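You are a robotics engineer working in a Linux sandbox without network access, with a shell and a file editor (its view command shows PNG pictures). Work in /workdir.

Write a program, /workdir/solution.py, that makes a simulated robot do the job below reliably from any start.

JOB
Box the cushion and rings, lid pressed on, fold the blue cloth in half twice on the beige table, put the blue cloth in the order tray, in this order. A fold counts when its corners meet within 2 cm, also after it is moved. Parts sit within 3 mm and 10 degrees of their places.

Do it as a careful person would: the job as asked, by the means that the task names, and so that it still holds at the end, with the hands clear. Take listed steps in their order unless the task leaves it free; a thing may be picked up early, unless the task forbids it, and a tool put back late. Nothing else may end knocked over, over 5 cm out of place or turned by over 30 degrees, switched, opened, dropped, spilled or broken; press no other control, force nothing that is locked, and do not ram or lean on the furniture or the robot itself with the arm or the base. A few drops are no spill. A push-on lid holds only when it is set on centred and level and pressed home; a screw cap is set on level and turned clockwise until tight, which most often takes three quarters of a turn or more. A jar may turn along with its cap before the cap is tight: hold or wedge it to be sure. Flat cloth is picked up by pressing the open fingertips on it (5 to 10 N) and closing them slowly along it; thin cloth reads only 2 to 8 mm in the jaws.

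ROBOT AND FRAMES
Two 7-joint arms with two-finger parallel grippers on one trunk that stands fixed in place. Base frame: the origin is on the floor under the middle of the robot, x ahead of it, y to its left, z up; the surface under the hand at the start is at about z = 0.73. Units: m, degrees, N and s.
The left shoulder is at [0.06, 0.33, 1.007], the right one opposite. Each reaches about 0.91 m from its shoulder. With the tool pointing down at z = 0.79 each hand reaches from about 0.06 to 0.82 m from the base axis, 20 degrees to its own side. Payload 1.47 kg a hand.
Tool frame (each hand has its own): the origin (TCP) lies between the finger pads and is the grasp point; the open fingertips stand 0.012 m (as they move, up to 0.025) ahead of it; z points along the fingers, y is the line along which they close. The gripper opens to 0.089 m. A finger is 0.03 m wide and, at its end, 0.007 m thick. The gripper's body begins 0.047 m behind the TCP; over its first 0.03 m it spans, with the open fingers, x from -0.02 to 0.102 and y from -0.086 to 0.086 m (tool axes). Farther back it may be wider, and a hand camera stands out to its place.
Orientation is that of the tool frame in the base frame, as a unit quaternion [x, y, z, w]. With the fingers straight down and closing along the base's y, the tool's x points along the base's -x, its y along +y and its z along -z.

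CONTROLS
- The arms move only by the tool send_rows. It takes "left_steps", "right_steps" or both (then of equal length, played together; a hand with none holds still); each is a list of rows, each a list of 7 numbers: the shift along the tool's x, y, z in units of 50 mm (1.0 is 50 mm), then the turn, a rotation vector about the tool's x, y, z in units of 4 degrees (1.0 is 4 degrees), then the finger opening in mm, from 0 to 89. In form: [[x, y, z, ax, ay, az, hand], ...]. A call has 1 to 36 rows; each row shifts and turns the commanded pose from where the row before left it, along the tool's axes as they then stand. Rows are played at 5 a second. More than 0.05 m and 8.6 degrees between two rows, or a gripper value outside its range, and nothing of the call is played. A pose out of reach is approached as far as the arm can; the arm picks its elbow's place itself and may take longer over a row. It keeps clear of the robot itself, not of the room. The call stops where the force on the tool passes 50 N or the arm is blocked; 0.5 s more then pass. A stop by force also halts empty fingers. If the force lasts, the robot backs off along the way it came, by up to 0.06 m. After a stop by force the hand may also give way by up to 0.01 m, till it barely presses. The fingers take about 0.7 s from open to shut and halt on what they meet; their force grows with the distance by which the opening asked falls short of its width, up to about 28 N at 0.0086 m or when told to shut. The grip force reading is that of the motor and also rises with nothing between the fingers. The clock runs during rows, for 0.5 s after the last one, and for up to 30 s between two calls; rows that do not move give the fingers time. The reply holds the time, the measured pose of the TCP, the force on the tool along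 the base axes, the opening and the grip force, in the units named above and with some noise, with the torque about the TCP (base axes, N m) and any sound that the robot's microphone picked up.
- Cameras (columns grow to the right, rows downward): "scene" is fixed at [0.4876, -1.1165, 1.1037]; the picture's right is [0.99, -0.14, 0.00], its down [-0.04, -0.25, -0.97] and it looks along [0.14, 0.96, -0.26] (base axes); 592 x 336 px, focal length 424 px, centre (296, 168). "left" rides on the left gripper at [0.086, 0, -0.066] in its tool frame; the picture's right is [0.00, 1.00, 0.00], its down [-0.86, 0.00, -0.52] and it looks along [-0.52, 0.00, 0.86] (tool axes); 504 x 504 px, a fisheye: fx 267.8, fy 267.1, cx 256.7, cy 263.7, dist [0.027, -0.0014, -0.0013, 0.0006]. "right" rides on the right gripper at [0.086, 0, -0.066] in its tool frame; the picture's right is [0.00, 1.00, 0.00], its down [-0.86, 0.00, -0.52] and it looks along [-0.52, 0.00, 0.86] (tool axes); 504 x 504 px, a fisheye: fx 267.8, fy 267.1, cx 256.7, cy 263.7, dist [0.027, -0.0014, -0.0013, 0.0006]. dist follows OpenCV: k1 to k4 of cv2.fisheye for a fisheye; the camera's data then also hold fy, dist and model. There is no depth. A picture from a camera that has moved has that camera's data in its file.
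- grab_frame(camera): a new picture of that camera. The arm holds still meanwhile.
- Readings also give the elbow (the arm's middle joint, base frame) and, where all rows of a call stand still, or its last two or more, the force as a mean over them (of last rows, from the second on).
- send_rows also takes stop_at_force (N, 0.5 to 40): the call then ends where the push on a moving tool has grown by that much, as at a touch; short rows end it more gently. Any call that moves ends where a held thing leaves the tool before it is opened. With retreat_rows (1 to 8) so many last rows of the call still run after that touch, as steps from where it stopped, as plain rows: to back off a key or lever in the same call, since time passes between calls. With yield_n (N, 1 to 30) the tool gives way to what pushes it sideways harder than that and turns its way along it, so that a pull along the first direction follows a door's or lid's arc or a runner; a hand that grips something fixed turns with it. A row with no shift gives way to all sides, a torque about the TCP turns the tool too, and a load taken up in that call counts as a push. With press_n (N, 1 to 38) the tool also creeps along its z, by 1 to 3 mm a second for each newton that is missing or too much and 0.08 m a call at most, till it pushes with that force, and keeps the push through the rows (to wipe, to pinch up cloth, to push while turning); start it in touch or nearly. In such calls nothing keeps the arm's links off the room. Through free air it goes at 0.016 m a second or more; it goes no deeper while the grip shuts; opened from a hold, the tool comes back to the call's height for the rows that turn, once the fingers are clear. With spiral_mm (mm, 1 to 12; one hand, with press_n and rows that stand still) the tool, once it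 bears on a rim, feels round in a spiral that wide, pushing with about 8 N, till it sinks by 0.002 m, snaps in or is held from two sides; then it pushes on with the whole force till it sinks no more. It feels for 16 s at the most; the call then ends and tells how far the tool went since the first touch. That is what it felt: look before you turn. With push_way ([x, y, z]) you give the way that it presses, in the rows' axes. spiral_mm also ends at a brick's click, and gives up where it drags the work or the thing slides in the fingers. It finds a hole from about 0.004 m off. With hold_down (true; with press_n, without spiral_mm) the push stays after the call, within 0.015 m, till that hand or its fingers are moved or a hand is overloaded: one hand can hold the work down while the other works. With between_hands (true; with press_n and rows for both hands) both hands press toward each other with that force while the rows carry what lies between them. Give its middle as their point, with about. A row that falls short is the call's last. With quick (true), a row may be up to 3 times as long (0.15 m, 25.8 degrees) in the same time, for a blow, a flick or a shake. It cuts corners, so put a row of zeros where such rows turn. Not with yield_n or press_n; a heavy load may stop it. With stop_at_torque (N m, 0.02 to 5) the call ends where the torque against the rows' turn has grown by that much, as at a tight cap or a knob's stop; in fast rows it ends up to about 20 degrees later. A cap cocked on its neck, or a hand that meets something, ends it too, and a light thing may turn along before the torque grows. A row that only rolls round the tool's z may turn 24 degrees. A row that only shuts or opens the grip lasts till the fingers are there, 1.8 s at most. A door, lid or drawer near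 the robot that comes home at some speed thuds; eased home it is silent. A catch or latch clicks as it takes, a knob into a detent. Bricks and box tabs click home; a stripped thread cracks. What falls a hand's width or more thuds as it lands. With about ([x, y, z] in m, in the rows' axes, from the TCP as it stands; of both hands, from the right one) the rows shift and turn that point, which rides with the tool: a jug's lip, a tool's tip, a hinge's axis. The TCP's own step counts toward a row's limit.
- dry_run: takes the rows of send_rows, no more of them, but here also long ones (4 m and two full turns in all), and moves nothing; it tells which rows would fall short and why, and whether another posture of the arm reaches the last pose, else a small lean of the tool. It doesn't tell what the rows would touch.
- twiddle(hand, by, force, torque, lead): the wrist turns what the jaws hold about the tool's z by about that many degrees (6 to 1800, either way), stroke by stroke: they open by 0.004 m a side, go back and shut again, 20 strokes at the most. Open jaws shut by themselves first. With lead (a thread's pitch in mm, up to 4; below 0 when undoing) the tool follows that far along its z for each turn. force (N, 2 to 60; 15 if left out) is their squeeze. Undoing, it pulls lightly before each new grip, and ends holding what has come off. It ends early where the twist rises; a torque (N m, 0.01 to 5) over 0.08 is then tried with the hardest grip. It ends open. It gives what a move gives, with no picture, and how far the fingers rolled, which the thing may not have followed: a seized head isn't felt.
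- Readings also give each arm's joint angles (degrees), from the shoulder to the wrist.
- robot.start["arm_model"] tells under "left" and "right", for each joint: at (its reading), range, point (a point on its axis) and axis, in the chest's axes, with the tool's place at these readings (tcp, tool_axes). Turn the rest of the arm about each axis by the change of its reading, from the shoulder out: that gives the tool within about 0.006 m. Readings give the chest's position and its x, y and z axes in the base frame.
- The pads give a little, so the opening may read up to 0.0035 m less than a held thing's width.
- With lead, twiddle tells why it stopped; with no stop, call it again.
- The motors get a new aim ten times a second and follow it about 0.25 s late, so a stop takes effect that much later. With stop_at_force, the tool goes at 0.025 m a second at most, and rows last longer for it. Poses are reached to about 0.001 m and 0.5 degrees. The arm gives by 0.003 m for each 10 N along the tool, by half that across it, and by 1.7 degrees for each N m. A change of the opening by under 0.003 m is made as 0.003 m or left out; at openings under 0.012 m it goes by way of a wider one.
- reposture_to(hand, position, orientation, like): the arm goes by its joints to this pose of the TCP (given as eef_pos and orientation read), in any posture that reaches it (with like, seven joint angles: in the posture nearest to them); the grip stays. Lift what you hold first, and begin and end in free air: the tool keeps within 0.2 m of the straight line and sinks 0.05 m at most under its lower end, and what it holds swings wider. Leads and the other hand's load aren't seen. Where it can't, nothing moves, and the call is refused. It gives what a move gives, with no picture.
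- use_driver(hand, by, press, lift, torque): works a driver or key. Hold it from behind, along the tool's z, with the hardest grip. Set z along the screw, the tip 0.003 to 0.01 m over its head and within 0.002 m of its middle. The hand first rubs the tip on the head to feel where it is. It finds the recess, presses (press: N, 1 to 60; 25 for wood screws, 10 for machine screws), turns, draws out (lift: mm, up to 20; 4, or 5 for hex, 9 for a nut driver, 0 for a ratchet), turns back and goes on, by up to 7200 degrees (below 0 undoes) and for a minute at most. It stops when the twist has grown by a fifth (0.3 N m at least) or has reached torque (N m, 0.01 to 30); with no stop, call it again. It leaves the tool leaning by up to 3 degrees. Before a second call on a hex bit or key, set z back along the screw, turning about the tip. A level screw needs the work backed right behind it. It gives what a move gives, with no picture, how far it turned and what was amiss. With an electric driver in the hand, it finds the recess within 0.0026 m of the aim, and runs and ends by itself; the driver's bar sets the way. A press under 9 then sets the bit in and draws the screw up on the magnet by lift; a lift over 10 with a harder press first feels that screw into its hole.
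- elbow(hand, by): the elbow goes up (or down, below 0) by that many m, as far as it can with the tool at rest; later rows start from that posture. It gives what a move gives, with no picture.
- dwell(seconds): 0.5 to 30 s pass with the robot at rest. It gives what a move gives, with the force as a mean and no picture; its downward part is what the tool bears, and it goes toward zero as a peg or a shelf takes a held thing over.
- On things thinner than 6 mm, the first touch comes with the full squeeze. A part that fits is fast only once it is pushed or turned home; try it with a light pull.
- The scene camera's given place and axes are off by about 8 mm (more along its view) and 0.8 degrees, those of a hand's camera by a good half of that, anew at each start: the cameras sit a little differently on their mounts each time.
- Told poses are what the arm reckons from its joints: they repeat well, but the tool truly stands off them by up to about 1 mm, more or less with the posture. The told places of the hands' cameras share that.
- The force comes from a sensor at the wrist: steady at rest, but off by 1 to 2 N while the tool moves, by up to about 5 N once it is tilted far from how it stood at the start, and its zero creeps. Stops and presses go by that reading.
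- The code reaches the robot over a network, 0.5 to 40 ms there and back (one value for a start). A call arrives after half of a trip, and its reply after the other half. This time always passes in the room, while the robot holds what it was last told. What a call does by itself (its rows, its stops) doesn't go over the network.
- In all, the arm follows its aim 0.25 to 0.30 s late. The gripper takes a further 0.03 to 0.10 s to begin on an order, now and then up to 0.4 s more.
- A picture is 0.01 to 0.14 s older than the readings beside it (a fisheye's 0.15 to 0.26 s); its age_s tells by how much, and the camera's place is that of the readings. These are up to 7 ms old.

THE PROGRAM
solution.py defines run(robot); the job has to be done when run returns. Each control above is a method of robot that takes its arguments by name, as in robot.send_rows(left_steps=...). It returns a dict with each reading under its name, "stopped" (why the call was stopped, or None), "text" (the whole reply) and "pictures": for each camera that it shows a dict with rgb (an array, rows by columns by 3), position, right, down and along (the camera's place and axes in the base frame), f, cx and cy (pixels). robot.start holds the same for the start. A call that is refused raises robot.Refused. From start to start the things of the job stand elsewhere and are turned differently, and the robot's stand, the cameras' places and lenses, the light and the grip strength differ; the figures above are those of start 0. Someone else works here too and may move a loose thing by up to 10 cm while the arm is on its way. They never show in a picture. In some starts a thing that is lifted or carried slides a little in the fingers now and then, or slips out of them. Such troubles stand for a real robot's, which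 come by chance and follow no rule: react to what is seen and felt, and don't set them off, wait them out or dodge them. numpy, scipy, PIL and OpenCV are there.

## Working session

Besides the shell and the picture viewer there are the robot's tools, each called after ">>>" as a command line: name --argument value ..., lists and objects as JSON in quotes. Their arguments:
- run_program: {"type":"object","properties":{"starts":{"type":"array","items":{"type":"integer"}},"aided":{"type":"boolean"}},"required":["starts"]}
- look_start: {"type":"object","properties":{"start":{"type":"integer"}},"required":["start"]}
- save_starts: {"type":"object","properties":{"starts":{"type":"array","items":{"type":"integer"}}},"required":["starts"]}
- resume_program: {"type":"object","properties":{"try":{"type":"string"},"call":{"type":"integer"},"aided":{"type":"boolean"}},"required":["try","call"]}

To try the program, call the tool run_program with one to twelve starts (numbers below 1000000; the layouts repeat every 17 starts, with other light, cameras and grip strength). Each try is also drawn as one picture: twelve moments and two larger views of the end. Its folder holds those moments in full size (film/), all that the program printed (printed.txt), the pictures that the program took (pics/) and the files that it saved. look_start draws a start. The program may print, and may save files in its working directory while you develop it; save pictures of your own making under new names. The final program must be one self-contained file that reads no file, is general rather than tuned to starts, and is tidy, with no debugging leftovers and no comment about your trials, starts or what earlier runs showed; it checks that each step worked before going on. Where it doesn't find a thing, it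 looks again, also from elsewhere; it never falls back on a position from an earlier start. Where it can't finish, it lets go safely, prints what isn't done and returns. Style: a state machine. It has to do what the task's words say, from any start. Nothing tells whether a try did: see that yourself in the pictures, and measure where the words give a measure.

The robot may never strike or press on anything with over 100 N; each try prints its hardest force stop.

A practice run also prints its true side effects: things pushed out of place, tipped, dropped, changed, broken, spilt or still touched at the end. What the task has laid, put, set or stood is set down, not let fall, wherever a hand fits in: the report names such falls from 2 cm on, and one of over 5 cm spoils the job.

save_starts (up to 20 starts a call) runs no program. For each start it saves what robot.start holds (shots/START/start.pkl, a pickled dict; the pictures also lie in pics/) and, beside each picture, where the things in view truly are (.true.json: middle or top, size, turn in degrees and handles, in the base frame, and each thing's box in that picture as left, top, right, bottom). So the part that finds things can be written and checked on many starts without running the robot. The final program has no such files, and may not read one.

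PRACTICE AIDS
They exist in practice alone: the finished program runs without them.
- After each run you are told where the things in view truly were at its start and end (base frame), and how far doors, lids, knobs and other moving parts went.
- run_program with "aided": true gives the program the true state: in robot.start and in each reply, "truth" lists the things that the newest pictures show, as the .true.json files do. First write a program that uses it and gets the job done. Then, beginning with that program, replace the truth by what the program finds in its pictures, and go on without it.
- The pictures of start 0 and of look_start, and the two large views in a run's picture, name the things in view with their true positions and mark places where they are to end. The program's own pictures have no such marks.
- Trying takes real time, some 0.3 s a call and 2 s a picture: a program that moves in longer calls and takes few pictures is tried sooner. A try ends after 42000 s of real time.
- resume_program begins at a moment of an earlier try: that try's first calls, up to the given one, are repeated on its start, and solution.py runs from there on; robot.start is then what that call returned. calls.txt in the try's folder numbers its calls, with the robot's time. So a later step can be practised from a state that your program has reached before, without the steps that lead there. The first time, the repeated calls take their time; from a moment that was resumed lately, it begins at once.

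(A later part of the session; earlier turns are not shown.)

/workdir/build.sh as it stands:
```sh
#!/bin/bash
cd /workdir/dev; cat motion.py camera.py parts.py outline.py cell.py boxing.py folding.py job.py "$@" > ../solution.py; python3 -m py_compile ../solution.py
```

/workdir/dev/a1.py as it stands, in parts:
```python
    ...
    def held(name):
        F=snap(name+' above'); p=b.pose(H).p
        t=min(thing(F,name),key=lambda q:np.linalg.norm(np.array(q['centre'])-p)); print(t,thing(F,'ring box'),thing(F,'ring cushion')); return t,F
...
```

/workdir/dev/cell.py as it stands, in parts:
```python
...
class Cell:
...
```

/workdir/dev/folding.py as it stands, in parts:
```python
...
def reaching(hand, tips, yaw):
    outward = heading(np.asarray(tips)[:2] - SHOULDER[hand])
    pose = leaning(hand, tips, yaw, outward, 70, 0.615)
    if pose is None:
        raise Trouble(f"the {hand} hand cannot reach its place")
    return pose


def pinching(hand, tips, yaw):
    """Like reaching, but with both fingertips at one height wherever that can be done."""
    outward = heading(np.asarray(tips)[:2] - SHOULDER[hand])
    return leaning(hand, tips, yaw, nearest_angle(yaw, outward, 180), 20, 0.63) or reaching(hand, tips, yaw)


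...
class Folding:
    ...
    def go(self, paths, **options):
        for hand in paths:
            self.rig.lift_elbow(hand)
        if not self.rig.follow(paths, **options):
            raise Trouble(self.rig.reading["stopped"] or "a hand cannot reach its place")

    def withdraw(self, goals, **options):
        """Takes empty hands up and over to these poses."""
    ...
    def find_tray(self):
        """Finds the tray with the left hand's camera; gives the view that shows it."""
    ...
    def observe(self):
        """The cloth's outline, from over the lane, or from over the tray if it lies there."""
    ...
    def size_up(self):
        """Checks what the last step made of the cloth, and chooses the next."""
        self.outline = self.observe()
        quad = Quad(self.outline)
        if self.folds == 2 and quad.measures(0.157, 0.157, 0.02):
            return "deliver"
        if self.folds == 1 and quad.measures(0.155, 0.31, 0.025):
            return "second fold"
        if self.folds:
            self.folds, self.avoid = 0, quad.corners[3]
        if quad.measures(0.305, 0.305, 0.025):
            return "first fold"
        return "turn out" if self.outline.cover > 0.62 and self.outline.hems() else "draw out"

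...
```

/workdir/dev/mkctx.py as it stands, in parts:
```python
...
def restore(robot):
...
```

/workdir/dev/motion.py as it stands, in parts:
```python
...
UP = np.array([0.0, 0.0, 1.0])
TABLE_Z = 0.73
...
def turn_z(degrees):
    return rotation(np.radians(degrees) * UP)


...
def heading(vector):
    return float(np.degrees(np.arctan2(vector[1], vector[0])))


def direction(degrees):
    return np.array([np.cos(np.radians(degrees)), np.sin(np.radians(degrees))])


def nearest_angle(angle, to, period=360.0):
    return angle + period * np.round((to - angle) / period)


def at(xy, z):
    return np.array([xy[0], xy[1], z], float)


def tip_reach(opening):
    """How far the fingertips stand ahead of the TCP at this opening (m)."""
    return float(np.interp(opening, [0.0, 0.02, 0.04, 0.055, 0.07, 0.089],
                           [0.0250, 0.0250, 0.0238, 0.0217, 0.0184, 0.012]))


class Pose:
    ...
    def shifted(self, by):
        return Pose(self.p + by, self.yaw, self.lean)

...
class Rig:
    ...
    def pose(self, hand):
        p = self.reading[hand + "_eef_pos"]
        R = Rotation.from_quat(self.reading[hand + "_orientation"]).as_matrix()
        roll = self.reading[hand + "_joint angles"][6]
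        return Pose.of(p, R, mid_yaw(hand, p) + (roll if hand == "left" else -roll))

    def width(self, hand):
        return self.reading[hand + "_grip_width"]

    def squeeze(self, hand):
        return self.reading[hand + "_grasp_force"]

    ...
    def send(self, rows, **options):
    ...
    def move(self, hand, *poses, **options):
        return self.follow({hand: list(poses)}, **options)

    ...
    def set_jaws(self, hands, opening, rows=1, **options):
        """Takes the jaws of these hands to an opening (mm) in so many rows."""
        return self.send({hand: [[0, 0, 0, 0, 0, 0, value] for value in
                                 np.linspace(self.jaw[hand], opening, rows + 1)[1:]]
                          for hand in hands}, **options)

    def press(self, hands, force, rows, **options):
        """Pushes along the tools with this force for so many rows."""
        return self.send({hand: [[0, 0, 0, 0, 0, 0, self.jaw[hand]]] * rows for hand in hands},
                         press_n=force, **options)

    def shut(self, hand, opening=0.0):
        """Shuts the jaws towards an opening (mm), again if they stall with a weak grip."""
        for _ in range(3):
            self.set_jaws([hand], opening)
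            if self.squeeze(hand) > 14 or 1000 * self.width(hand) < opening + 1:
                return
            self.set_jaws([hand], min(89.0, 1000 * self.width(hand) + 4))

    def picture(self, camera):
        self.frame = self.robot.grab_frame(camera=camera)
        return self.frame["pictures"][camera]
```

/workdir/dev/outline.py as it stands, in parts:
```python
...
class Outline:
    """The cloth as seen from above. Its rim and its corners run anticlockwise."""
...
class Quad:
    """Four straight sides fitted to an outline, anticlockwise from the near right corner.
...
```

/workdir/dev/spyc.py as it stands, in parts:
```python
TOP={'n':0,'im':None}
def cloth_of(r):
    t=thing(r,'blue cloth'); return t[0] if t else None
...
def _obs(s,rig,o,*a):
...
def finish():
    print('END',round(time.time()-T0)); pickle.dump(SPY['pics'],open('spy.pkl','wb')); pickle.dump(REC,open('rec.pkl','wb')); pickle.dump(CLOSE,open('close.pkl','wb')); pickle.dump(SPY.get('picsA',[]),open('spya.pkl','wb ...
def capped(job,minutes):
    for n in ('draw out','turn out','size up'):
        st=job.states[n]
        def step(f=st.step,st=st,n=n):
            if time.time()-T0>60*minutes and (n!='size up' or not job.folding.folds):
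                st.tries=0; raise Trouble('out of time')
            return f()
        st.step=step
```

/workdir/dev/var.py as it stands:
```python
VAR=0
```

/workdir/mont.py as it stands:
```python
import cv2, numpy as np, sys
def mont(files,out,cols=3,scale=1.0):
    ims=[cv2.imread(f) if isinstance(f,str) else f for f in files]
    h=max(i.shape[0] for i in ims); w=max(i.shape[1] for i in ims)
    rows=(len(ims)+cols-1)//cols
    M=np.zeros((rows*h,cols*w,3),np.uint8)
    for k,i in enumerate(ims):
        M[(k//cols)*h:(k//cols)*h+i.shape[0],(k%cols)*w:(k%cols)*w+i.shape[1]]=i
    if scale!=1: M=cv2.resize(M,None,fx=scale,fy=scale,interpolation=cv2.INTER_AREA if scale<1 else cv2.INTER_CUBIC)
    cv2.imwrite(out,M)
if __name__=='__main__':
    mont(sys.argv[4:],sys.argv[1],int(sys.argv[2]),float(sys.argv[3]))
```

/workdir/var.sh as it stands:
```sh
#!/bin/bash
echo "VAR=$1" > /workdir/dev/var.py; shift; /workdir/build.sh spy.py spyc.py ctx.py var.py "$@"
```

>>> run_program --starts '[0,1,4,7,9,10,11,12,13,14,15,16]' --aided true

```text
start 0: the program ran to its end; ended at 1204 s after 648 calls; force stops 2, the hardest at 50 N; side effects: none; picture: runs/039_start0/film.png
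truly, at the start (base frame, m): ring box middle [0.346, -0.172, 0.746], turned 132.0 degrees; ring cushion middle [0.556, -0.238, 0.742], turned -166.0 degrees; copper ring middle [0.394, -0.297, 0.75], turned -97.0 degrees; copper ring middle [0.593, -0.387, 0.741], turned 5.0 degrees; copper ring middle [0.251, -0.288, 0.741], turned -143.0 degrees; ring box lid middle [0.422, -0.386, 0.754], turned 14.0 degrees; blue cloth middle [0.414, 0.066, 0.751], its own corners [[0.482, 0.007, 0.731], [0.414, 0.086, 0.731], [0.319, 0.152, 0.731], [0.475, 0.034, 0.736]], 18% lying open; beige table top [0.596, 0.052, 0.73], turned 90.0 degrees; order tray top [0.431, 0.35, 0.734], turned -103.0 degrees; grey work board middle [0.366, -0.298, 0.737], turned -90.0 degrees; order tray middle [0.431, 0.35, 0.744], turned -103.0 degrees
truly, at the end (base frame, m): ring box middle [0.676, -0.299, 0.738], turned 178.0 degrees; ring box lid middle [0.676, -0.299, 0.762], turned -2.0 degrees; blue cloth middle [0.403, -0.027, 0.736], its own corners [[0.346, 0.19, 0.737], [0.514, -0.009, 0.751], [0.397, -0.239, 0.74], [0.427, -0.058, 0.766]], 59% lying open; beige table top [0.596, 0.052, 0.73], turned 90.0 degrees; order tray top [0.431, 0.35, 0.734], turned -103.0 degrees; order tray middle [0.431, 0.35, 0.744], turned -103.0 degrees; grey work board middle [0.368, -0.313, 0.737], turned -91.0 degrees

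start 1: the program ran to its end; ended at 1220 s after 642 calls; force stops 0; side effects: none; picture: runs/039_start1/film.png
truly, at the start (base frame, m): ring box middle [0.389, -0.129, 0.746], turned -106.0 degrees; ring cushion middle [0.358, -0.028, 0.742], turned -17.0 degrees; copper ring middle [0.392, -0.258, 0.75], turned -29.0 degrees; copper ring middle [0.292, -0.219, 0.75], turned -93.0 degrees; copper ring middle [0.496, -0.242, 0.741], turned 1.0 degrees; ring box lid middle [0.288, -0.15, 0.754], turned -17.0 degrees; blue cloth middle [0.454, 0.051, 0.746], its own corners [[0.51, -0.028, 0.731], [0.457, 0.06, 0.731], [0.365, 0.16, 0.731], [0.518, 0.037, 0.731]], 28% lying open; beige table top [0.596, 0.102, 0.73], turned 90.0 degrees; order tray top [0.419, 0.434, 0.734], turned -73.0 degrees; grey work board middle [0.361, -0.256, 0.737], turned -87.0 degrees; order tray middle [0.419, 0.434, 0.744], turned -73.0 degrees
truly, at the end (base frame, m): ring box middle [0.573, -0.309, 0.738], turned 179.0 degrees; ring box lid middle [0.573, -0.309, 0.762], turned -1.0 degrees; blue cloth middle [0.599, 0.1, 0.737], its own corners [[0.698, -0.065, 0.745], [0.72, 0.215, 0.743], [0.553, 0.288, 0.744], [0.479, 0.021, 0.731]], 71% lying open; beige table top [0.596, 0.102, 0.73], turned 90.0 degrees; order tray top [0.419, 0.434, 0.734], turned -73.0 degrees; grey work board middle [0.361, -0.256, 0.737], turned -87.0 degrees; order tray middle [0.419, 0.434, 0.744], turned -73.0 degrees

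start 4: the program ran to its end; ended at 1263 s after 663 calls; force stops 0; side effects: none; picture: runs/039_start4/film.png
truly, at the start (base frame, m): ring box middle [0.303, -0.178, 0.744], turned -107.0 degrees; ring cushion middle [0.372, -0.375, 0.742], turned -14.0 degrees; copper ring middle [0.448, -0.226, 0.75], turned 115.0 degrees; copper ring middle [0.416, -0.264, 0.75], turned -111.0 degrees; copper ring middle [0.483, -0.142, 0.75], turned 137.0 degrees; ring box lid middle [0.623, -0.088, 0.745], turned -115.0 degrees; blue cloth middle [0.454, 0.107, 0.745], its own corners [[0.505, 0.022, 0.731], [0.441, 0.1, 0.731], [0.36, 0.228, 0.731], [0.521, 0.087, 0.731]], 26% lying open; beige table top [0.646, 0.152, 0.73], turned 90.0 degrees; order tray top [0.432, 0.491, 0.734], turned -107.0 degrees; grey work board middle [0.416, -0.198, 0.737], turned -90.0 degrees; order tray middle [0.432, 0.491, 0.744], turned -107.0 degrees
truly, at the end (base frame, m): ring box middle [0.627, -0.265, 0.738], turned -178.0 degrees; ring box lid middle [0.627, -0.265, 0.762], turned -178.0 degrees; blue cloth middle [0.594, 0.093, 0.736], its own corners [[0.665, -0.01, 0.737], [0.699, 0.253, 0.763], [0.705, -0.018, 0.737], [0.432, 0.002, 0.743]], 49% lying open; beige table top [0.646, 0.152, 0.73], turned 90.0 degrees; order tray top [0.432, 0.491, 0.734], turned -107.0 degrees; grey work board middle [0.416, -0.198, 0.737], turned -90.0 degrees; order tray middle [0.432, 0.491, 0.744], turned -107.0 degrees

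start 7: the program ran to its end; ended at 1013 s after 504 calls; force stops 1, the hardest at 54 N; side effects: none; picture: runs/039_start7/film.png
truly, at the start (base frame, m): ring box middle [0.479, -0.032, 0.738], turned 5.0 degrees; ring cushion middle [0.529, -0.284, 0.747], turned -161.0 degrees; copper ring middle [0.385, -0.2, 0.75], turned -110.0 degrees; copper ring middle [0.526, -0.119, 0.741], turned -130.0 degrees; copper ring middle [0.311, -0.214, 0.75], turned 80.0 degrees; ring box lid middle [0.51, -0.215, 0.751], turned 177.0 degrees; blue cloth middle [0.482, 0.215, 0.746], its own corners [[0.531, 0.117, 0.731], [0.491, 0.215, 0.731], [0.406, 0.355, 0.731], [0.553, 0.213, 0.731]], 26% lying open; beige table top [0.646, 0.152, 0.73], turned 90.0 degrees; order tray top [0.44, 0.492, 0.734], turned -105.0 degrees; grey work board middle [0.38, -0.213, 0.737], turned -84.0 degrees; order tray middle [0.44, 0.492, 0.744], turned -105.0 degrees
truly, at the end (base frame, m): ring box middle [0.688, -0.252, 0.738], turned 1.0 degrees; ring box lid middle [0.688, -0.252, 0.762], turned -179.0 degrees; blue cloth middle [0.403, 0.083, 0.735], its own corners [[0.55, 0.123, 0.731], [0.428, -0.062, 0.731], [0.514, 0.05, 0.736], [0.348, 0.261, 0.735]], 48% lying open; beige table top [0.646, 0.152, 0.73], turned 90.0 degrees; order tray top [0.44, 0.492, 0.734], turned -105.0 degrees; grey work board middle [0.379, -0.215, 0.737], turned -84.0 degrees; order tray middle [0.44, 0.492, 0.744], turned -105.0 degrees

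start 9: the program ran to its end; ended at 1322 s after 695 calls; force stops 0; side effects: none; picture: runs/039_start9/film.png
truly, at the start (base frame, m): ring box middle [0.37, -0.125, 0.743], turned -34.0 degrees; ring cushion middle [0.507, -0.208, 0.749], turned 31.0 degrees; copper ring middle [0.39, -0.277, 0.75], turned -79.0 degrees; copper ring middle [0.272, -0.443, 0.741], turned 156.0 degrees; copper ring middle [0.25, -0.158, 0.741], turned 149.0 degrees; ring box lid middle [0.414, -0.421, 0.752], turned 138.0 degrees; blue cloth middle [0.407, 0.118, 0.747], its own corners [[0.449, 0.022, 0.731], [0.418, 0.127, 0.731], [0.361, 0.23, 0.731], [0.488, 0.106, 0.731]], 26% lying open; beige table top [0.596, 0.052, 0.73], turned 90.0 degrees; order tray top [0.37, 0.396, 0.734], turned -93.0 degrees; order tray middle [0.37, 0.396, 0.744], turned -93.0 degrees; grey work board middle [0.383, -0.283, 0.737], turned -96.0 degrees
truly, at the end (base frame, m): ring box middle [0.586, -0.358, 0.738], turned 1.0 degrees; ring box lid middle [0.586, -0.358, 0.762], turned -179.0 degrees; blue cloth middle [0.556, 0.041, 0.734], its own corners [[0.712, 0.19, 0.735], [0.473, 0.148, 0.736], [0.397, -0.116, 0.738], [0.703, -0.099, 0.731]], 84% lying open; beige table top [0.596, 0.052, 0.73], turned 90.0 degrees; order tray top [0.37, 0.396, 0.734], turned -93.0 degrees; order tray middle [0.37, 0.396, 0.744], turned -93.0 degrees; grey work board middle [0.383, -0.283, 0.737], turned -96.0 degrees

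start 10: the program ran to its end; ended at 1048 s after 549 calls; force stops 0; side effects: none; picture: runs/039_start10/film.png
truly, at the start (base frame, m): ring box middle [0.318, -0.051, 0.744], turned 85.0 degrees; ring cushion middle [0.414, -0.12, 0.751], turned 57.0 degrees; copper ring middle [0.338, -0.242, 0.75], turned -15.0 degrees; copper ring middle [0.256, -0.358, 0.741], turned 74.0 degrees; copper ring middle [0.516, -0.136, 0.741], turned 127.0 degrees; ring box lid middle [0.455, -0.275, 0.754], turned 4.0 degrees; blue cloth middle [0.398, 0.106, 0.747], its own corners [[0.469, 0.035, 0.731], [0.389, 0.109, 0.731], [0.284, 0.161, 0.731], [0.457, 0.086, 0.732]], 24% lying open; beige table top [0.596, 0.152, 0.73], turned 90.0 degrees; order tray top [0.383, 0.49, 0.734], turned -94.0 degrees; grey work board middle [0.361, -0.2, 0.737], turned -93.0 degrees; order tray middle [0.383, 0.49, 0.744], turned -94.0 degrees
truly, at the end (base frame, m): ring box middle [0.623, -0.219, 0.738], turned 2.0 degrees; ring box lid middle [0.623, -0.219, 0.762], turned 2.0 degrees; blue cloth middle [0.395, 0.143, 0.739], its own corners [[0.528, 0.024, 0.731], [0.402, 0.001, 0.737], [0.421, 0.175, 0.762], [0.464, 0.275, 0.74]], 43% lying open; beige table top [0.596, 0.152, 0.73], turned 90.0 degrees; order tray top [0.383, 0.49, 0.734], turned -94.0 degrees; grey work board middle [0.361, -0.2, 0.737], turned -93.0 degrees; order tray middle [0.383, 0.49, 0.744], turned -94.0 degrees

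start 11: the program ran to its end; ended at 1268 s after 618 calls; force stops 1, the hardest at 63 N; side effects: none; picture: runs/039_start11/film.png
truly, at the start (base frame, m): ring box middle [0.493, 0.01, 0.738], turned 90.0 degrees; ring cushion middle [0.314, -0.353, 0.748], turned -90.0 degrees; copper ring middle [0.429, -0.248, 0.75], turned -112.0 degrees; copper ring middle [0.591, -0.12, 0.741], turned 145.0 degrees; copper ring middle [0.471, -0.173, 0.75], turned 156.0 degrees; ring box lid middle [0.306, -0.172, 0.752], turned 80.0 degrees; blue cloth middle [0.404, 0.126, 0.746], its own corners [[0.448, 0.034, 0.731], [0.415, 0.13, 0.731], [0.313, 0.252, 0.731], [0.457, 0.09, 0.731]], 27% lying open; beige table top [0.646, 0.102, 0.73], turned 90.0 degrees; order tray top [0.433, 0.381, 0.734], turned -98.0 degrees; order tray middle [0.433, 0.381, 0.744], turned -98.0 degrees; grey work board middle [0.419, -0.211, 0.737], turned -87.0 degrees
truly, at the end (base frame, m): ring box middle [0.632, -0.278, 0.738], turned -1.0 degrees; ring box lid middle [0.632, -0.278, 0.762], turned -1.0 degrees; blue cloth middle [0.55, 0.064, 0.734], its own corners [[0.398, -0.092, 0.741], [0.405, 0.213, 0.731], [0.704, 0.219, 0.739], [0.699, -0.087, 0.731]], 93% lying open; beige table top [0.646, 0.102, 0.73], turned 90.0 degrees; order tray top [0.433, 0.381, 0.734], turned -98.0 degrees; order tray middle [0.433, 0.381, 0.744], turned -98.0 degrees; grey work board middle [0.401, -0.199, 0.737], turned -83.0 degrees

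start 12: the program ran to its end; ended at 1152 s after 637 calls; force stops 2, the hardest at 71 N; side effects: none; picture: runs/039_start12/film.png
truly, at the start (base frame, m): ring box middle [0.282, -0.201, 0.744], turned 179.0 degrees; ring cushion middle [0.475, -0.249, 0.75], turned -68.0 degrees; copper ring middle [0.342, -0.323, 0.75], turned -178.0 degrees; copper ring middle [0.523, -0.325, 0.741], turned 141.0 degrees; copper ring middle [0.348, -0.51, 0.741], turned -36.0 degrees; ring box lid middle [0.534, -0.466, 0.745], turned 21.0 degrees; blue cloth middle [0.409, 0.02, 0.748], its own corners [[0.445, -0.073, 0.731], [0.412, 0.028, 0.731], [0.361, 0.14, 0.731], [0.505, 0.013, 0.731]], 27% lying open; beige table top [0.596, 0.002, 0.73], turned 90.0 degrees; order tray top [0.418, 0.262, 0.734], turned -116.0 degrees; grey work board middle [0.362, -0.336, 0.737], turned -93.0 degrees; order tray middle [0.418, 0.262, 0.744], turned -116.0 degrees
truly, at the end (base frame, m): ring box middle [0.645, -0.341, 0.738], turned -180.0 degrees; ring box lid middle [0.645, -0.341, 0.762], turned 0.0 degrees; blue cloth middle [0.513, -0.246, 0.743], its own corners [[0.344, -0.302, 0.778], [0.573, -0.331, 0.737], [0.614, -0.147, 0.74], [0.59, -0.187, 0.756]], 37% lying open; beige table top [0.596, 0.002, 0.73], turned 90.0 degrees; order tray top [0.418, 0.262, 0.734], turned -116.0 degrees; grey work board middle [0.362, -0.336, 0.737], turned -93.0 degrees; order tray middle [0.418, 0.262, 0.744], turned -116.0 degrees

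start 13: the program ran to its end; ended at 927 s after 470 calls; force stops 1, the hardest at 50 N; side effects: none; picture: runs/039_start13/film.png
truly, at the start (base frame, m): ring box middle [0.554, -0.224, 0.738], turned 30.0 degrees; ring cushion middle [0.348, 0.099, 0.742], turned -22.0 degrees; copper ring middle [0.335, -0.171, 0.75], turned -167.0 degrees; copper ring middle [0.355, -0.265, 0.75], turned 149.0 degrees; copper ring middle [0.434, -0.266, 0.75], turned -52.0 degrees; ring box lid middle [0.266, -0.253, 0.753], turned -94.0 degrees; blue cloth middle [0.4, 0.226, 0.745], its own corners [[0.44, 0.129, 0.731], [0.41, 0.233, 0.731], [0.346, 0.345, 0.731], [0.478, 0.197, 0.731]], 29% lying open; beige table top [0.596, 0.202, 0.73], turned 90.0 degrees; order tray top [0.414, 0.532, 0.734], turned -112.0 degrees; grey work board middle [0.356, -0.163, 0.737], turned -89.0 degrees
truly, at the end (base frame, m): ring box middle [0.557, -0.114, 0.738], turned 1.0 degrees; ring box lid middle [0.557, -0.114, 0.762], turned -179.0 degrees; blue cloth middle [0.348, 0.124, 0.74], its own corners [[0.324, -0.023, 0.731], [0.422, 0.231, 0.732], [0.376, 0.197, 0.731], [0.362, 0.001, 0.731]], 27% lying open; beige table top [0.596, 0.202, 0.73], turned 90.0 degrees; order tray top [0.414, 0.532, 0.734], turned -112.0 degrees; grey work board middle [0.356, -0.162, 0.737], turned -89.0 degrees; order tray middle [0.414, 0.532, 0.744], turned -112.0 degrees

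start 14: the program ran to its end; ended at 1241 s after 633 calls; force stops 1, the hardest at 50 N; side effects: none; picture: runs/039_start14/film.png
truly, at the start (base frame, m): ring box middle [0.43, 0.023, 0.738], turned -92.0 degrees; ring cushion middle [0.624, -0.26, 0.742], turned -126.0 degrees; copper ring middle [0.419, -0.231, 0.75], turned 83.0 degrees; copper ring middle [0.426, -0.147, 0.75], turned -30.0 degrees; copper ring middle [0.278, -0.159, 0.741], turned 119.0 degrees; ring box lid middle [0.501, -0.113, 0.754], turned 41.0 degrees; blue cloth middle [0.441, 0.179, 0.747], its own corners [[0.476, 0.059, 0.737], [0.443, 0.174, 0.731], [0.326, 0.285, 0.731], [0.511, 0.195, 0.731]], 31% lying open; beige table top [0.646, 0.152, 0.73], turned 90.0 degrees; order tray top [0.432, 0.451, 0.734], turned -100.0 degrees; order tray middle [0.432, 0.451, 0.744], turned -100.0 degrees; grey work board middle [0.416, -0.198, 0.737], turned -90.0 degrees
truly, at the end (base frame, m): ring box middle [0.613, -0.139, 0.738], turned -180.0 degrees; ring box lid middle [0.613, -0.139, 0.762], turned 0.0 degrees; blue cloth middle [0.581, 0.142, 0.735], its own corners [[0.696, -0.033, 0.74], [0.42, 0.057, 0.747], [0.477, 0.188, 0.733], [0.693, 0.232, 0.739]], 70% lying open; beige table top [0.646, 0.152, 0.73], turned 90.0 degrees; order tray top [0.432, 0.451, 0.734], turned -100.0 degrees; order tray middle [0.432, 0.451, 0.744], turned -100.0 degrees; grey work board middle [0.418, -0.196, 0.737], turned -91.0 degrees

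start 15: the program ran to its end; ended at 1244 s after 685 calls; force stops 1, the hardest at 50 N; side effects: none; picture: runs/039_start15/film.png
truly, at the start (base frame, m): ring box middle [0.54, -0.356, 0.738], turned -178.0 degrees; ring cushion middle [0.288, -0.325, 0.746], turned -102.0 degrees; copper ring middle [0.413, -0.207, 0.75], turned 57.0 degrees; copper ring middle [0.578, -0.075, 0.741], turned 122.0 degrees; copper ring middle [0.365, -0.051, 0.741], turned -95.0 degrees; ring box lid middle [0.528, -0.251, 0.753], turned 39.0 degrees; blue cloth middle [0.393, 0.121, 0.748], its own corners [[0.435, 0.026, 0.731], [0.397, 0.132, 0.731], [0.299, 0.236, 0.731], [0.427, 0.113, 0.731]], 25% lying open; beige table top [0.646, 0.152, 0.73], turned 90.0 degrees; order tray top [0.435, 0.5, 0.734], turned -90.0 degrees; grey work board middle [0.416, -0.198, 0.737], turned -90.0 degrees; order tray middle [0.435, 0.5, 0.744], turned -90.0 degrees
truly, at the end (base frame, m): ring box middle [0.687, -0.261, 0.738], turned 177.0 degrees; ring box lid middle [0.687, -0.261, 0.762], turned -3.0 degrees; blue cloth middle [0.386, 0.154, 0.737], its own corners [[0.47, 0.321, 0.74], [0.432, 0.228, 0.747], [0.451, 0.021, 0.732], [0.464, 0.014, 0.731]], 45% lying open; beige table top [0.646, 0.152, 0.73], turned 90.0 degrees; order tray top [0.434, 0.511, 0.734], turned -89.0 degrees; grey work board middle [0.416, -0.199, 0.737], turned -90.0 degrees; order tray middle [0.434, 0.511, 0.744], turned -89.0 degrees

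start 16: the program ran to its end; ended at 1219 s after 633 calls; force stops 0; side effects: none; picture: runs/039_start16/film.png
truly, at the start (base frame, m): ring box middle [0.319, -0.091, 0.747], turned -8.0 degrees; ring cushion middle [0.502, -0.052, 0.75], turned 45.0 degrees; copper ring middle [0.368, -0.207, 0.75], turned -85.0 degrees; copper ring middle [0.33, -0.26, 0.75], turned 154.0 degrees; copper ring middle [0.324, -0.336, 0.741], turned -120.0 degrees; ring box lid middle [0.624, -0.234, 0.745], turned 150.0 degrees; blue cloth middle [0.414, 0.175, 0.746], its own corners [[0.485, 0.106, 0.731], [0.417, 0.185, 0.731], [0.295, 0.23, 0.731], [0.475, 0.168, 0.731]], 25% lying open; beige table top [0.646, 0.152, 0.73], turned 90.0 degrees; order tray top [0.443, 0.501, 0.734], turned -86.0 degrees; grey work board middle [0.406, -0.177, 0.737], turned -85.0 degrees; order tray middle [0.443, 0.501, 0.744], turned -86.0 degrees
truly, at the end (base frame, m): ring box middle [0.618, -0.112, 0.738], turned -2.0 degrees; ring box lid middle [0.618, -0.112, 0.762], turned 178.0 degrees; blue cloth middle [0.405, 0.158, 0.736], its own corners [[0.345, 0.301, 0.754], [0.518, 0.221, 0.749], [0.398, -0.031, 0.735], [0.511, 0.102, 0.731]], 46% lying open; beige table top [0.646, 0.152, 0.73], turned 90.0 degrees; order tray top [0.443, 0.501, 0.734], turned -86.0 degrees; grey work board middle [0.404, -0.178, 0.737], turned -85.0 degrees; order tray middle [0.443, 0.501, 0.744], turned -86.0 degrees
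```

```bash
cd /workdir; python3 rec.py 039 | cut -c1-260; for d in runs/039_start*; do echo "$(basename $d) $(grep STROKE $d/log.txt) $(grep -E '^(lane$|size up|draw out|open|turn out|first fold|second fold|deliver|inspect|  trouble)' $d/log.txt | sed 's/size up//; s/draw out/D/; s/^open/o/; s/turn out/T/; s/first fold/[1]/; s/second fold/[2]/; s/deliver/[del]/; s/inspect//; s/  trouble: the pinch.*/!m/; s/  trouble: the cloth is not.*/!s/; s/  trouble: \(.\{1,22\}\).*/!(\1)/' | tr -d '\n') $(grep find_lane $d/log.txt | cut -c1-7) $(grep END $d/log.txt)"; done
```

```text
     0 top4 first_ off [-13, -11] len [306, 301] w 2.3/2.3 | hang 14,17,19 31,-3,3 | laid -15,7 -1,-9 | let_ -15,7 -1,-8
     0 top5 second w 3.1 | hang -2,27,14 -13,-17,1 -1,-1,-2 | laid 10,26 -13,-3 0,-3 | let_ 10,26 -13,-3 0,-3 MAX 37
     0 top6 delive | befo 10,26 -13,-3 0,-3 w 3.9 | hang -7,22,17 -24,-18,6 -9,-9,3 | laid 16,22 -13,5 -2,2 | let_ 16,22 -13,4 -2,2 MAX 35
     1 top5 first_ off [-16, -9] len [309, 302] w 3.1/7.9 | hang -1,7,6 2,8,-6 | laid -2,5 11,5 | let_ -2,5 11,5
     1 top6 second w 3.1 | hang 23,11,7 11,-19,9 18,-25,1 | laid 21,16 14,7 25,-2 | let_ 21,16 14,7 24,-2 MAX 26
     1 top7 delive | befo 21,16 14,7 24,-2 w 9.1 | hang 151,95,66 159,62,70 137,-67,0 | laid 144,138 123,132 109,20 | let_ 153,139 131,133 117,21 MAX 207
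     1 top13 first_ off [-11, -11] len [304, 307] w 2.4/9.6 | hang 0,-21,14 48,-21,2 | laid -13,-21 7,-23 | let_ -13,-20 8,-23
    10 top6 first_ off [-37, -10] len [292, 302] w 9.9/2.3 | hang 2,24,27 10,-1,11 | laid -17,20 -12,-3 | let_ -17,21 -11,-3
    10 top7 second w 5.0 | hang 32,14,32 29,-8,53 49,-6,28 | laid 33,40 29,41 48,24 | let_ 33,40 29,40 48,24 MAX 54
    11 top9 first_ off [-24, -29] len [302, 309]
    11 top11 first_ off [-15, -25] len [290, 300] w 9.9/2.3 | hang 11,11,12 27,-1,47 | laid -13,8 -42,5 | let_ -13,9 -40,5
    11 top12 second w 9.9 | hang -11,-89,37 -2,-159,48 6,-102,0 | laid -39,-87 10,-70 -12,-104 | let_ -40,-87 10,-70 -13,-103 MAX 104
    12 top6 first_ off [-10, 0] len [302, 300] w 2.8/2.8 | hang 1,-6,3 26,6,-3 | laid -3,-5 2,-6 | let_ -4,-5 2,-6
    12 top7 second w 4.0 | hang 14,15,4 15,-15,6 -1,2,-1 | laid 7,16 -13,-4 -15,-5 | let_ 7,15 -13,-4 -15,-5 MAX 30
    12 top8 delive | befo 7,15 -13,-4 -15,-5 w 10.4 | hang 133,2,56 115,-42,72 -1,10,0 | laid 163,20 172,34 15,12 | let_ 163,20 172,34 16,12 MAX 175
    14 top16 first_ off [-15, -34] len [297, 303] w 2.4/3.2 | hang -8,-3,13 35,-6,53 | laid -15,1 12,0 | let_ -16,1 14,0
    14 top17 second w 3.6 | hang 31,-39,-12 25,-79,-17 19,-76,-3 | laid 89,-60 78,-68 77,-59 | let_ 89,-60 79,-68 77,-59 MAX 107
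    15 top5 first_ off [-26, -4] len [306, 307] w 9.9/4.0 | hang 14,-4,29 31,9,12 | laid -22,-7 -8,4 | let_ -22,-7 -8,3
    15 top6 second w 3.5 | hang 12,13,7 6,-13,5 20,6,2 | laid 10,14 -2,1 18,3 | let_ 10,15 -2,2 18,3 MAX 21
    15 top7 delive | befo 10,15 -2,2 18,3 w 3.5 | hang 15,14,6 13,-16,25 23,3,11 | laid 12,3 12,14 23,6
    15 top8 delive | befo 11,5 11,14 22,7 w 5.1 | hang 22,44,-21 41,10,29 47,30,24 | laid 17,-8 42,30 53,29
    15 top21 first_ off [-21, 1] len [304, 295] w 9.9/2.9 | hang 36,11,30 22,13,7 | laid -17,7 -10,7 | let_ -15,8 -10,5
    15 top22 second w 3.2 | hang 6,18,18 -4,-29,19 11,-4,11 | laid 22,8 -1,-8 20,-12 | let_ 21,7 -1,-7 20,-13 MAX 33
    15 top23 delive | befo 21,7 -1,-7 20,-13 w 9.6 | hang 153,21,55 134,-10,63 28,-108,-15 | laid 174,57 162,70 -8,-55
    16 top5 first_ off [-28, -6] len [298, 308] w 10.4/3.2 | hang 6,11,37 7,-3,10 | laid -28,2 -5,-5 | let_ -28,2 -5,-5
    16 top6 second w 3.2 | hang -5,11,14 -43,-4,9 -16,-2,-1 | laid 3,22 -37,3 -11,-6 | let_ 2,22 -38,2 -11,-7 MAX 45
    16 top7 delive | befo 2,22 -38,2 -11,-7 w 3.2 | hang 8,13,22 -57,1,6 -26,6,-5 | laid 15,36 -58,-3 -27,-8
     4 top8 first_ off [-30, -16] len [306, 307] w 2.3/9.9 | hang 1,1,41 19,-4,25 | laid -39,1 -26,0 | let_ -39,2 -27,0
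     4 top9 second w 3.4 | hang 19,-5,-6 26,-39,-3 -11,-31,0 | laid 24,-14 31,-13 -11,-12 | let_ 24,-14 30,-14 -11,-13 MAX 41
     4 top10 delive | befo 24,-14 30,-14 -11,-13 w 8.7 | hang -145,-37,-65 -42,-84,-57 -27,-10,8 | laid -192,-63 -95,-101 -17,12 | let_ -192,-63 -95,-101 -17,11 MAX 202
     7 top5 first_ off [-20, -6] len [307, 305] w 9.9/2.6 | hang 20,7,29 8,-3,6 | laid -24,-4 2,-5 | let_ -24,-4 3,-4
     7 top6 second w 3.5 | hang 18,0,15 14,-25,14 30,-4,12 | laid 16,21 7,8 30,10 | let_ 16,20 7,7 30,10 MAX 32
     9 top20 first_ off [-28, -10] len [301, 293] w 2.6/3.2 | hang 25,12,32 8,9,23 | laid -27,8 -23,6 | let_ -27,8 -22,5
     9 top21 second
     9 top22 second w 9.6 | hang 98,-98,23 88,-129,33 117,-146,-14 | laid 87,-113 104,-92 55,-214 | let_ 87,-112 104,-90 56,-214 MAX 221
039_start0 STROKE False !(stopped in row 13 (rig)!(the cushion is no long)laneDoo[1][2][del]DooDoDoooDoooDoooDoo!moD!mDoo!mo!(out of time)  209.6  END 4761
039_start1 STROKE True !(stopped in row 6 (righ)laneDoo!mo[1][2][del]!(the cloth does not lie)DoTT[1]DooDooDoooDooo!(out of time)  210.4  END 4958
039_start10 STROKE True laneDooTT[1][2]DoooDoDoooDooo!(out of time)  230.8  END 4519
039_start11 STROKE True !(the cushion is no long)laneDoo!soT!mT!mT!mT[1]!mT!m[1][2]DoooDoDooT!sT!mT!mT!mT!mT!mT!mT!(out of time)  221.9  END 4589
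039_start12 STROKE True laneDoooT[1][2][del]!(the cloth does not lie)DoDoDooDo!moDo!moDooDooo!(out of time)  179.6  END 4763
039_start13 STROKE True laneDoooDoDoooDoooDooDooo!(out of time)  173.3  END 4644
039_start14 STROKE False laneDoTTTTTTTTTDooT[1][2]Do!moDoooD!mDoo!(out of time)  183.5  END 4910
039_start15 STROKE False laneDooT[1][2][del]!(stopped in row 4 (left)[del]!(stopped in row 3 (left)DoooDoooDooT[1][2][del]!(stopped in row 3 (left)Dooo!(out of time)  212.7  END 4832
039_start16 STROKE True laneDooT[1][2][del]!(stopped in row 3 (left)Do!moDoDoTTTTTTTDooo!(out of time)  204.9  END 4845
039_start4 STROKE False laneDooT!mT!sTT[1][2][del]!(the cloth does not lie)DooT!(the right hand cannot )TTTTTTTTT!sDoo!(out of time)  187.4  END 4605
039_start7 STROKE True laneDooT[1][2]Doo!(a hand cannot reach it)oDo!moDoo!(stopped in row 3 (left)oDoooDooo!(out of time)  188.3  END 4535
039_start9 STROKE False laneDooTTTTTTTTTTTTTTTT[1][2]!(a hand cannot reach it)[2]Doo!(out of time)  195.2  END 4813
```

```bash
cd /workdir; rm -f v/a.png; python3 - <<'EOF'
from mont import mont
L=[f'runs/039_start9/top{i:02d}.png' for i in range(5,11)]+[f'runs/039_start14/top{i:02d}.png' for i in range(4,10)]+[f'runs/039_start{s}/top{i:02d}.png' for s,i in ((0,4),(1,5),(10,6),(15,5),(16,5),(7,5))]
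mont(L,'v/a.png',6,0.62)
EOF
grep -hE "send" runs/039_start{15,16,7}/log.txt | cut -c1-220 | head; grep -h -B1 "scoop" runs/039_start*/log.txt | grep -v "^--" | cut -c1-100 | head -30
```

```text
 205.8 send {'heard': 'snap'} 
 497.2 send {'the left wrist leant on something, up to 35 N': '', 'stopped in row 4 (left hand)': 'the arm was blocked; the commanded pose is now the measured one'} stopped in row 4 (left hand): the arm was blocked; the 
 498.1 send {'the left wrist leant on something, up to 10 N': ''} 
 500.9 send {'the left wrist leant on something, up to 8 N': ''} 
 533.0 send {'the left wrist leant on something, up to 14 N': ''} 
 533.9 send {'the left wrist leant on something, up to 17 N': ''} 
 535.0 send {'the left wrist leant on something, up to 42 N': '', 'stopped in row 3 (left hand)': 'the arm was blocked; the commanded pose is now the measured one'} stopped in row 3 (left hand): the arm was blocked; the 
 535.9 send {'the left wrist leant on something, up to 22 N': '', 'stopped in row 2 (left hand)': 'the arm was blocked; the commanded pose is now the measured one'} stopped in row 2 (left hand): the arm was blocked; the 
 816.3 send {'stopped in row 2 (left hand)': 'the force on the tool passed its limit at 50 N (the readings are from after the stop); the commanded pose is now the measured one'} stopped in row 2 (left hand): the force on
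1078.3 send {'the left wrist leant on something, up to 12 N': ''} 
 421.9 shut w 0.0039 F 21.9
 423.3 scoop 3.9
 444.7 elbow left [0.23, 0.3541, 1.25] -> [0.2221, 0.3352, 1.2568] tcp [0.48 0.13 0.76]
 446.9 scoop 9.1
deliver
 459.0 scoop 10.4
deliver
 488.1 scoop 3.5
 524.9 shut w 0.0051 F 28.0
 526.2 scoop 5.1
deliver
1071.6 scoop 9.6
deliver
 479.7 scoop 3.2
deliver
 570.1 scoop 8.7
```

View /workdir/v/a.png

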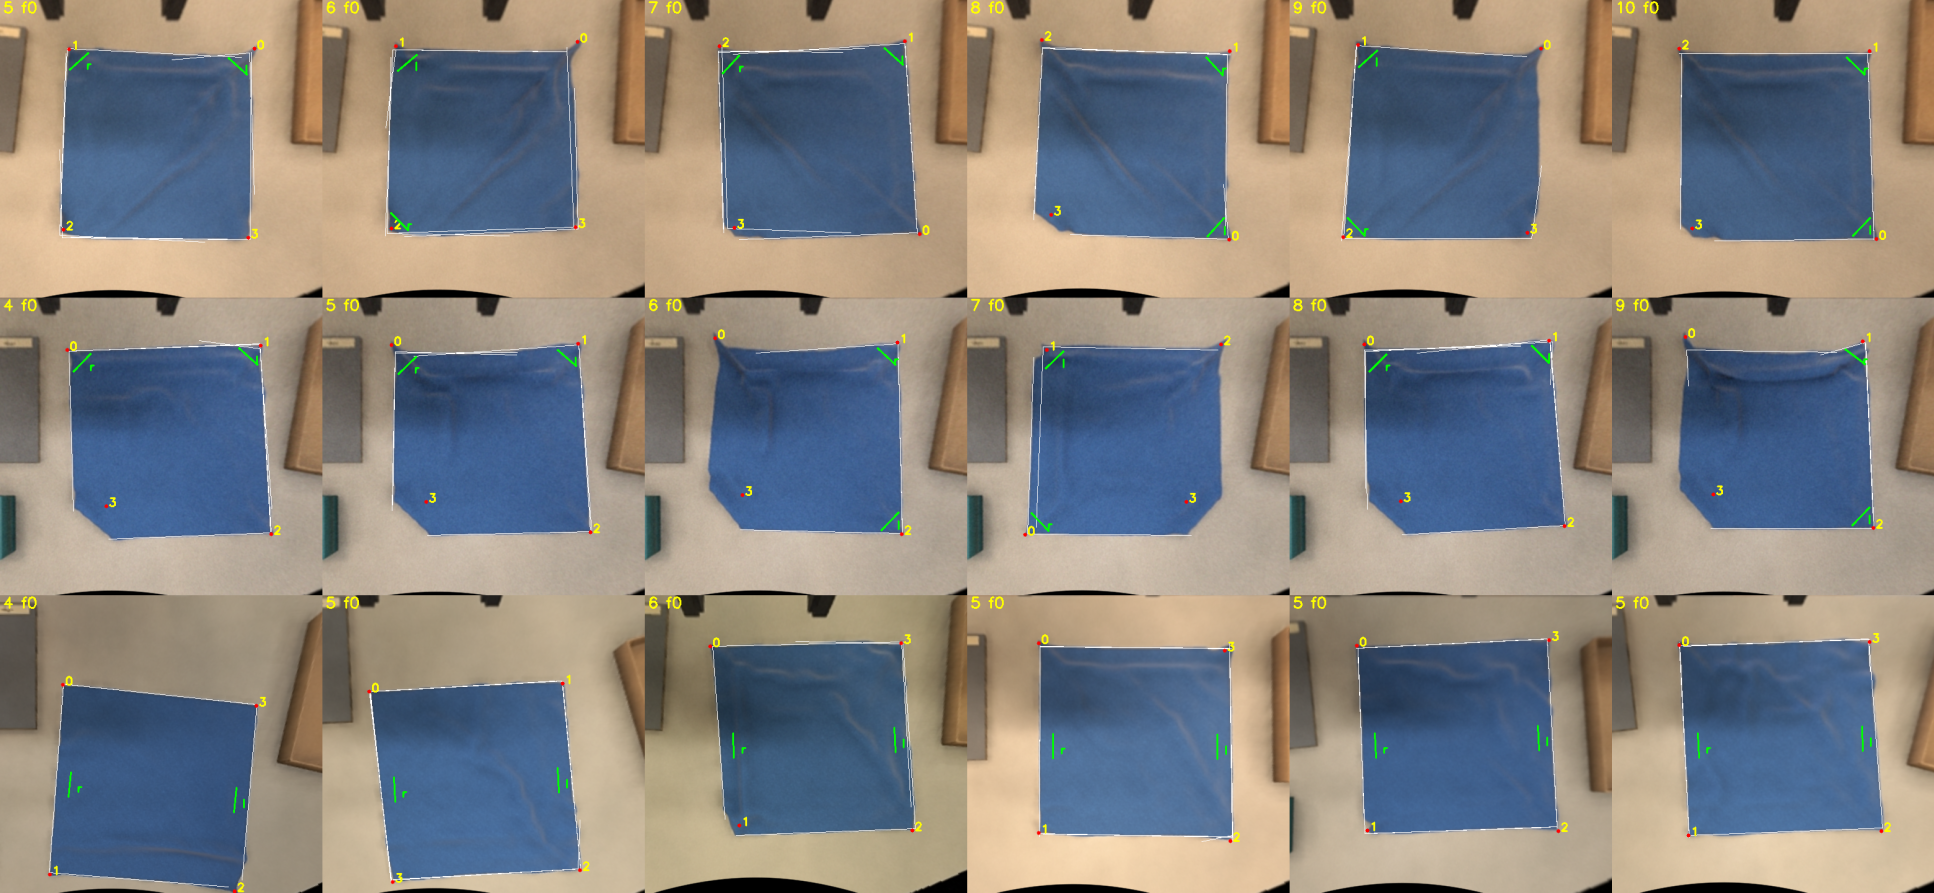

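```bash
cd /workdir && cat > dev/q1.py <<'EOF'
SH=[]
def spread_of(F,tag,ref):
    fr=F.rig.robot.grab_frame(camera='scene'); C=np.array(cloth_of(fr)['own_corners']); D=(C-C.mean(0))@turn_z(ref)
    print(tag,(D*1000).round().astype(int).tolist(),'z',round(1000*(C[:,2].mean()-TABLE_Z)),'xy',round(1000*max(np.linalg.norm((a-b)[:2]) for a in C for b in C)),'max',round(1000*max(np.linalg.norm(a-b) for a in C for b in C)),'w',F.rig.width('left')); return C
def cam(F,h='left'): SH.append(cv2.resize(F.rig.picture(h)['rgb'][130:400,100:410,::-1],(390,340)))
def sheet():
    while len(SH)%4: SH.append(SH[0]*0)
    cv2.imwrite('sheet.png',np.vstack([np.hstack(SH[i:i+4]) for i in range(0,len(SH),4)]))
def run(robot):
    job=restore(robot); F=job.folding; rig=F.rig; tray=F.cell.tray; h='left'
    try:
        F.outline=F.observe(); q=Quad(F.outline); c=q.corners; F.withdraw({'right':Cell.PARK['right']})
        op,d,force=((84,0.024,4),(60,0.024,10))[VAR]
        inward=heading(c[3]-c[1]); C=spread_of(F,'start',inward); xy=C.mean(0)[:2]+d*direction(inward); yaw=nearest_angle(inward,135)
        down=pinching(h,at(xy,TABLE_Z),yaw); down=down.shifted((tip_reach(op/1000)-tip_reach(0))*UP)
        F.go({h:[reaching(h,at(xy,F.CLEAR_Z),yaw),down.shifted(0.03*UP)]},jaw=op,rest=1); cam(F)
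        rig.move(h,down.shifted(-0.004*UP),step=0.012,stop_at_force=3); rig.press([h],force,3); cam(F)
        jaws=[*np.linspace(op,13,round((op-13)/6)+1),0,0]
        rows=[[0,0,(tip_reach(a/1000)-tip_reach(b/1000))/0.05,0,0,0,b] for a,b in zip(jaws,jaws[1:])]; n=len(rows)//2
        rig.send({h:rows[:n]},press_n=force); cam(F); rig.send({h:rows[n:]},press_n=force)
        if rig.squeeze(h)<14: rig.shut(h)
        cam(F); spread_of(F,'pinched',inward)
        rig.set_jaws([h],20); rig.move(h,rig.pose(h).shifted(0.05*UP),step=0.01,rest=3); rig.set_jaws([h],80,2); cam(F); spread_of(F,'released',inward)
        xy=spread_of(F,'later',inward).mean(0)[:2]+0.02*direction(inward); op=44
        down=pinching(h,at(xy,TABLE_Z),yaw); rig.move(h,down.shifted(0.03*UP),jaw=op)
        rig.move(h,down.shifted(-0.004*UP),step=0.012,stop_at_force=3); rig.press([h],force,3)
        rig.send({h:[[0,0,0,0,0,0,b] for b in (38,32,26,20,13,0,0)]},press_n=force)
        if rig.squeeze(h)<14: rig.shut(h)
        spread_of(F,'regrip',inward); F.held[h]=yaw-inward
        way=nearest_angle(tray.yaw+45,135,90); y2=yaw+nearest_angle(way+180-inward,180); end=tray.middle+0.085*direction(way); back=direction(way+180)
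        F.go({h:[reaching(h,at(xy+0.03*direction(inward),TABLE_Z+0.12),yaw),reaching(h,at((xy+end+0.26*back)/2,TABLE_Z+0.26),(yaw+y2)/2),reaching(h,at(end+0.26*back,TABLE_Z+0.26),y2)]},step=0.03,rest=3)
        spread_of(F,'hang',way+180); SH.append(cv2.resize(rig.robot.grab_frame(camera='scene')['pictures']['scene']['rgb'][20:190,130:330,::-1],(390,340)))
        F.go({h:[reaching(h,at(end+g*back,TABLE_Z+z),y2) for g,z in ((0.23,0.21),(0.16,0.16),(0.02,0.022),(0,0.012))]},step=0.028,rest=1); spread_of(F,'laid',way+180)
        rig.set_jaws([h],20); F.held.clear(); rig.move(h,rig.pose(h).shifted(0.06*UP),step=0.01,rest=2); rig.set_jaws([h],80,2); cam(F); spread_of(F,'free',way+180)
        F.outline=Outline(F.find_tray(),tray.middle); print(_obs(F,rig,F.outline)); SH.append(cv2.resize(TOP['im'][70:410,60:450],(390,340)))
    except Trouble as e: print('TROUBLE',e)
    finally: sheet(); finish()
EOF
./var.sh 0 q1.py
```

```text
(no output)
```

>>> resume_program --try "033_start3" --call 240 --aided true

```text
start 3: the program ran to its end; ended at 460 s after 43 calls; force stops 0; side effects: none; picture: runs/040_start3/film.png
truly, at the start (base frame, m): ring box middle [0.292, -0.216, 0.747], turned 126.0 degrees; ring cushion middle [0.439, -0.122, 0.751], turned -162.0 degrees; copper ring middle [0.392, -0.191, 0.75], turned 118.0 degrees; copper ring middle [0.266, -0.353, 0.741], turned -18.0 degrees; copper ring middle [0.324, -0.357, 0.741], turned 132.0 degrees; ring box lid middle [0.292, -0.05, 0.754], turned -125.0 degrees; blue cloth middle [0.431, 0.129, 0.746], its own corners [[0.494, 0.043, 0.731], [0.43, 0.132, 0.731], [0.338, 0.237, 0.731], [0.498, 0.132, 0.731]], 28% lying open; beige table top [0.596, 0.152, 0.73], turned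 90.0 degrees; order tray top [0.382, 0.446, 0.734], turned -100.0 degrees; grey work board middle [0.377, -0.156, 0.737], turned -75.0 degrees
truly, at the end (base frame, m): ring box middle [0.619, -0.266, 0.738], turned 180.0 degrees; ring box lid middle [0.619, -0.266, 0.762], turned 180.0 degrees; blue cloth middle [0.371, 0.445, 0.743], its own corners [[0.306, 0.536, 0.75], [0.315, 0.531, 0.739], [0.33, 0.534, 0.749], [0.329, 0.515, 0.762]], 25% lying open; beige table top [0.596, 0.152, 0.73], turned 90.0 degrees; order tray top [0.382, 0.446, 0.734], turned -100.0 degrees; order tray middle [0.382, 0.446, 0.744], turned -100.0 degrees; grey work board middle [0.377, -0.156, 0.737], turned -75.0 degrees
```

```bash
cd /workdir && grep -v CTX runs/040*/log.txt | cut -c1-200; cp runs/040*/sheet.png v/a.png
```

```text
lane [0.33  0.131] tray [0.381 0.445] [0.116 0.115] 80.0
 402.7 observe top1 cover 0.31 true [23 11 38 20] diag [32 23] quad [173 167 169 162] flaw 8
start [[-10, -7, 3], [-5, -16, -1], [6, 21, 2], [10, 2, -4]] z 6 xy 38 max 38 w 0.0157
pinched [[-15, -2, 8], [-4, 1, -9], [7, 2, -3], [11, -1, 5]] z 24 xy 25 max 26 w 0.0065
released [[-12, -8, 4], [-5, -8, -9], [6, 18, 5], [11, -2, 0]] z 13 xy 33 max 33 w 0.0805
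later [[-12, -8, 4], [-5, -8, -9], [6, 18, 5], [11, -2, 0]] z 13 xy 33 max 33 w 0.0805
 437.5 shut w 0.0051 F 24.8
regrip [[-15, -3, 2], [-7, 2, -7], [2, 1, -3], [20, 0, 9]] z 15 xy 36 max 36 w 0.0051
 438.8 elbow left [0.2721, 0.305, 1.2141] -> [0.2319, 0.234, 1.2301] tcp [0.53 0.05 0.76]
hang [[-14, -2, 2], [-8, 4, -9], [0, 0, -2], [21, -1, 10]] z 268 xy 35 max 36 w 0.0051
laid [[-13, -1, 2], [-8, -1, -11], [0, 2, -2], [22, 0, 10]] z 22 xy 35 max 36 w 0.0051
free [[-14, -7, 0], [-5, -3, -11], [2, 11, -1], [17, -1, 12]] z 20 xy 31 max 33 w 0.0799
top2 cover 0.25 true [33 15 18 23] diag [24 31] quad [171 160 132 139] flaw 12
END 205
```

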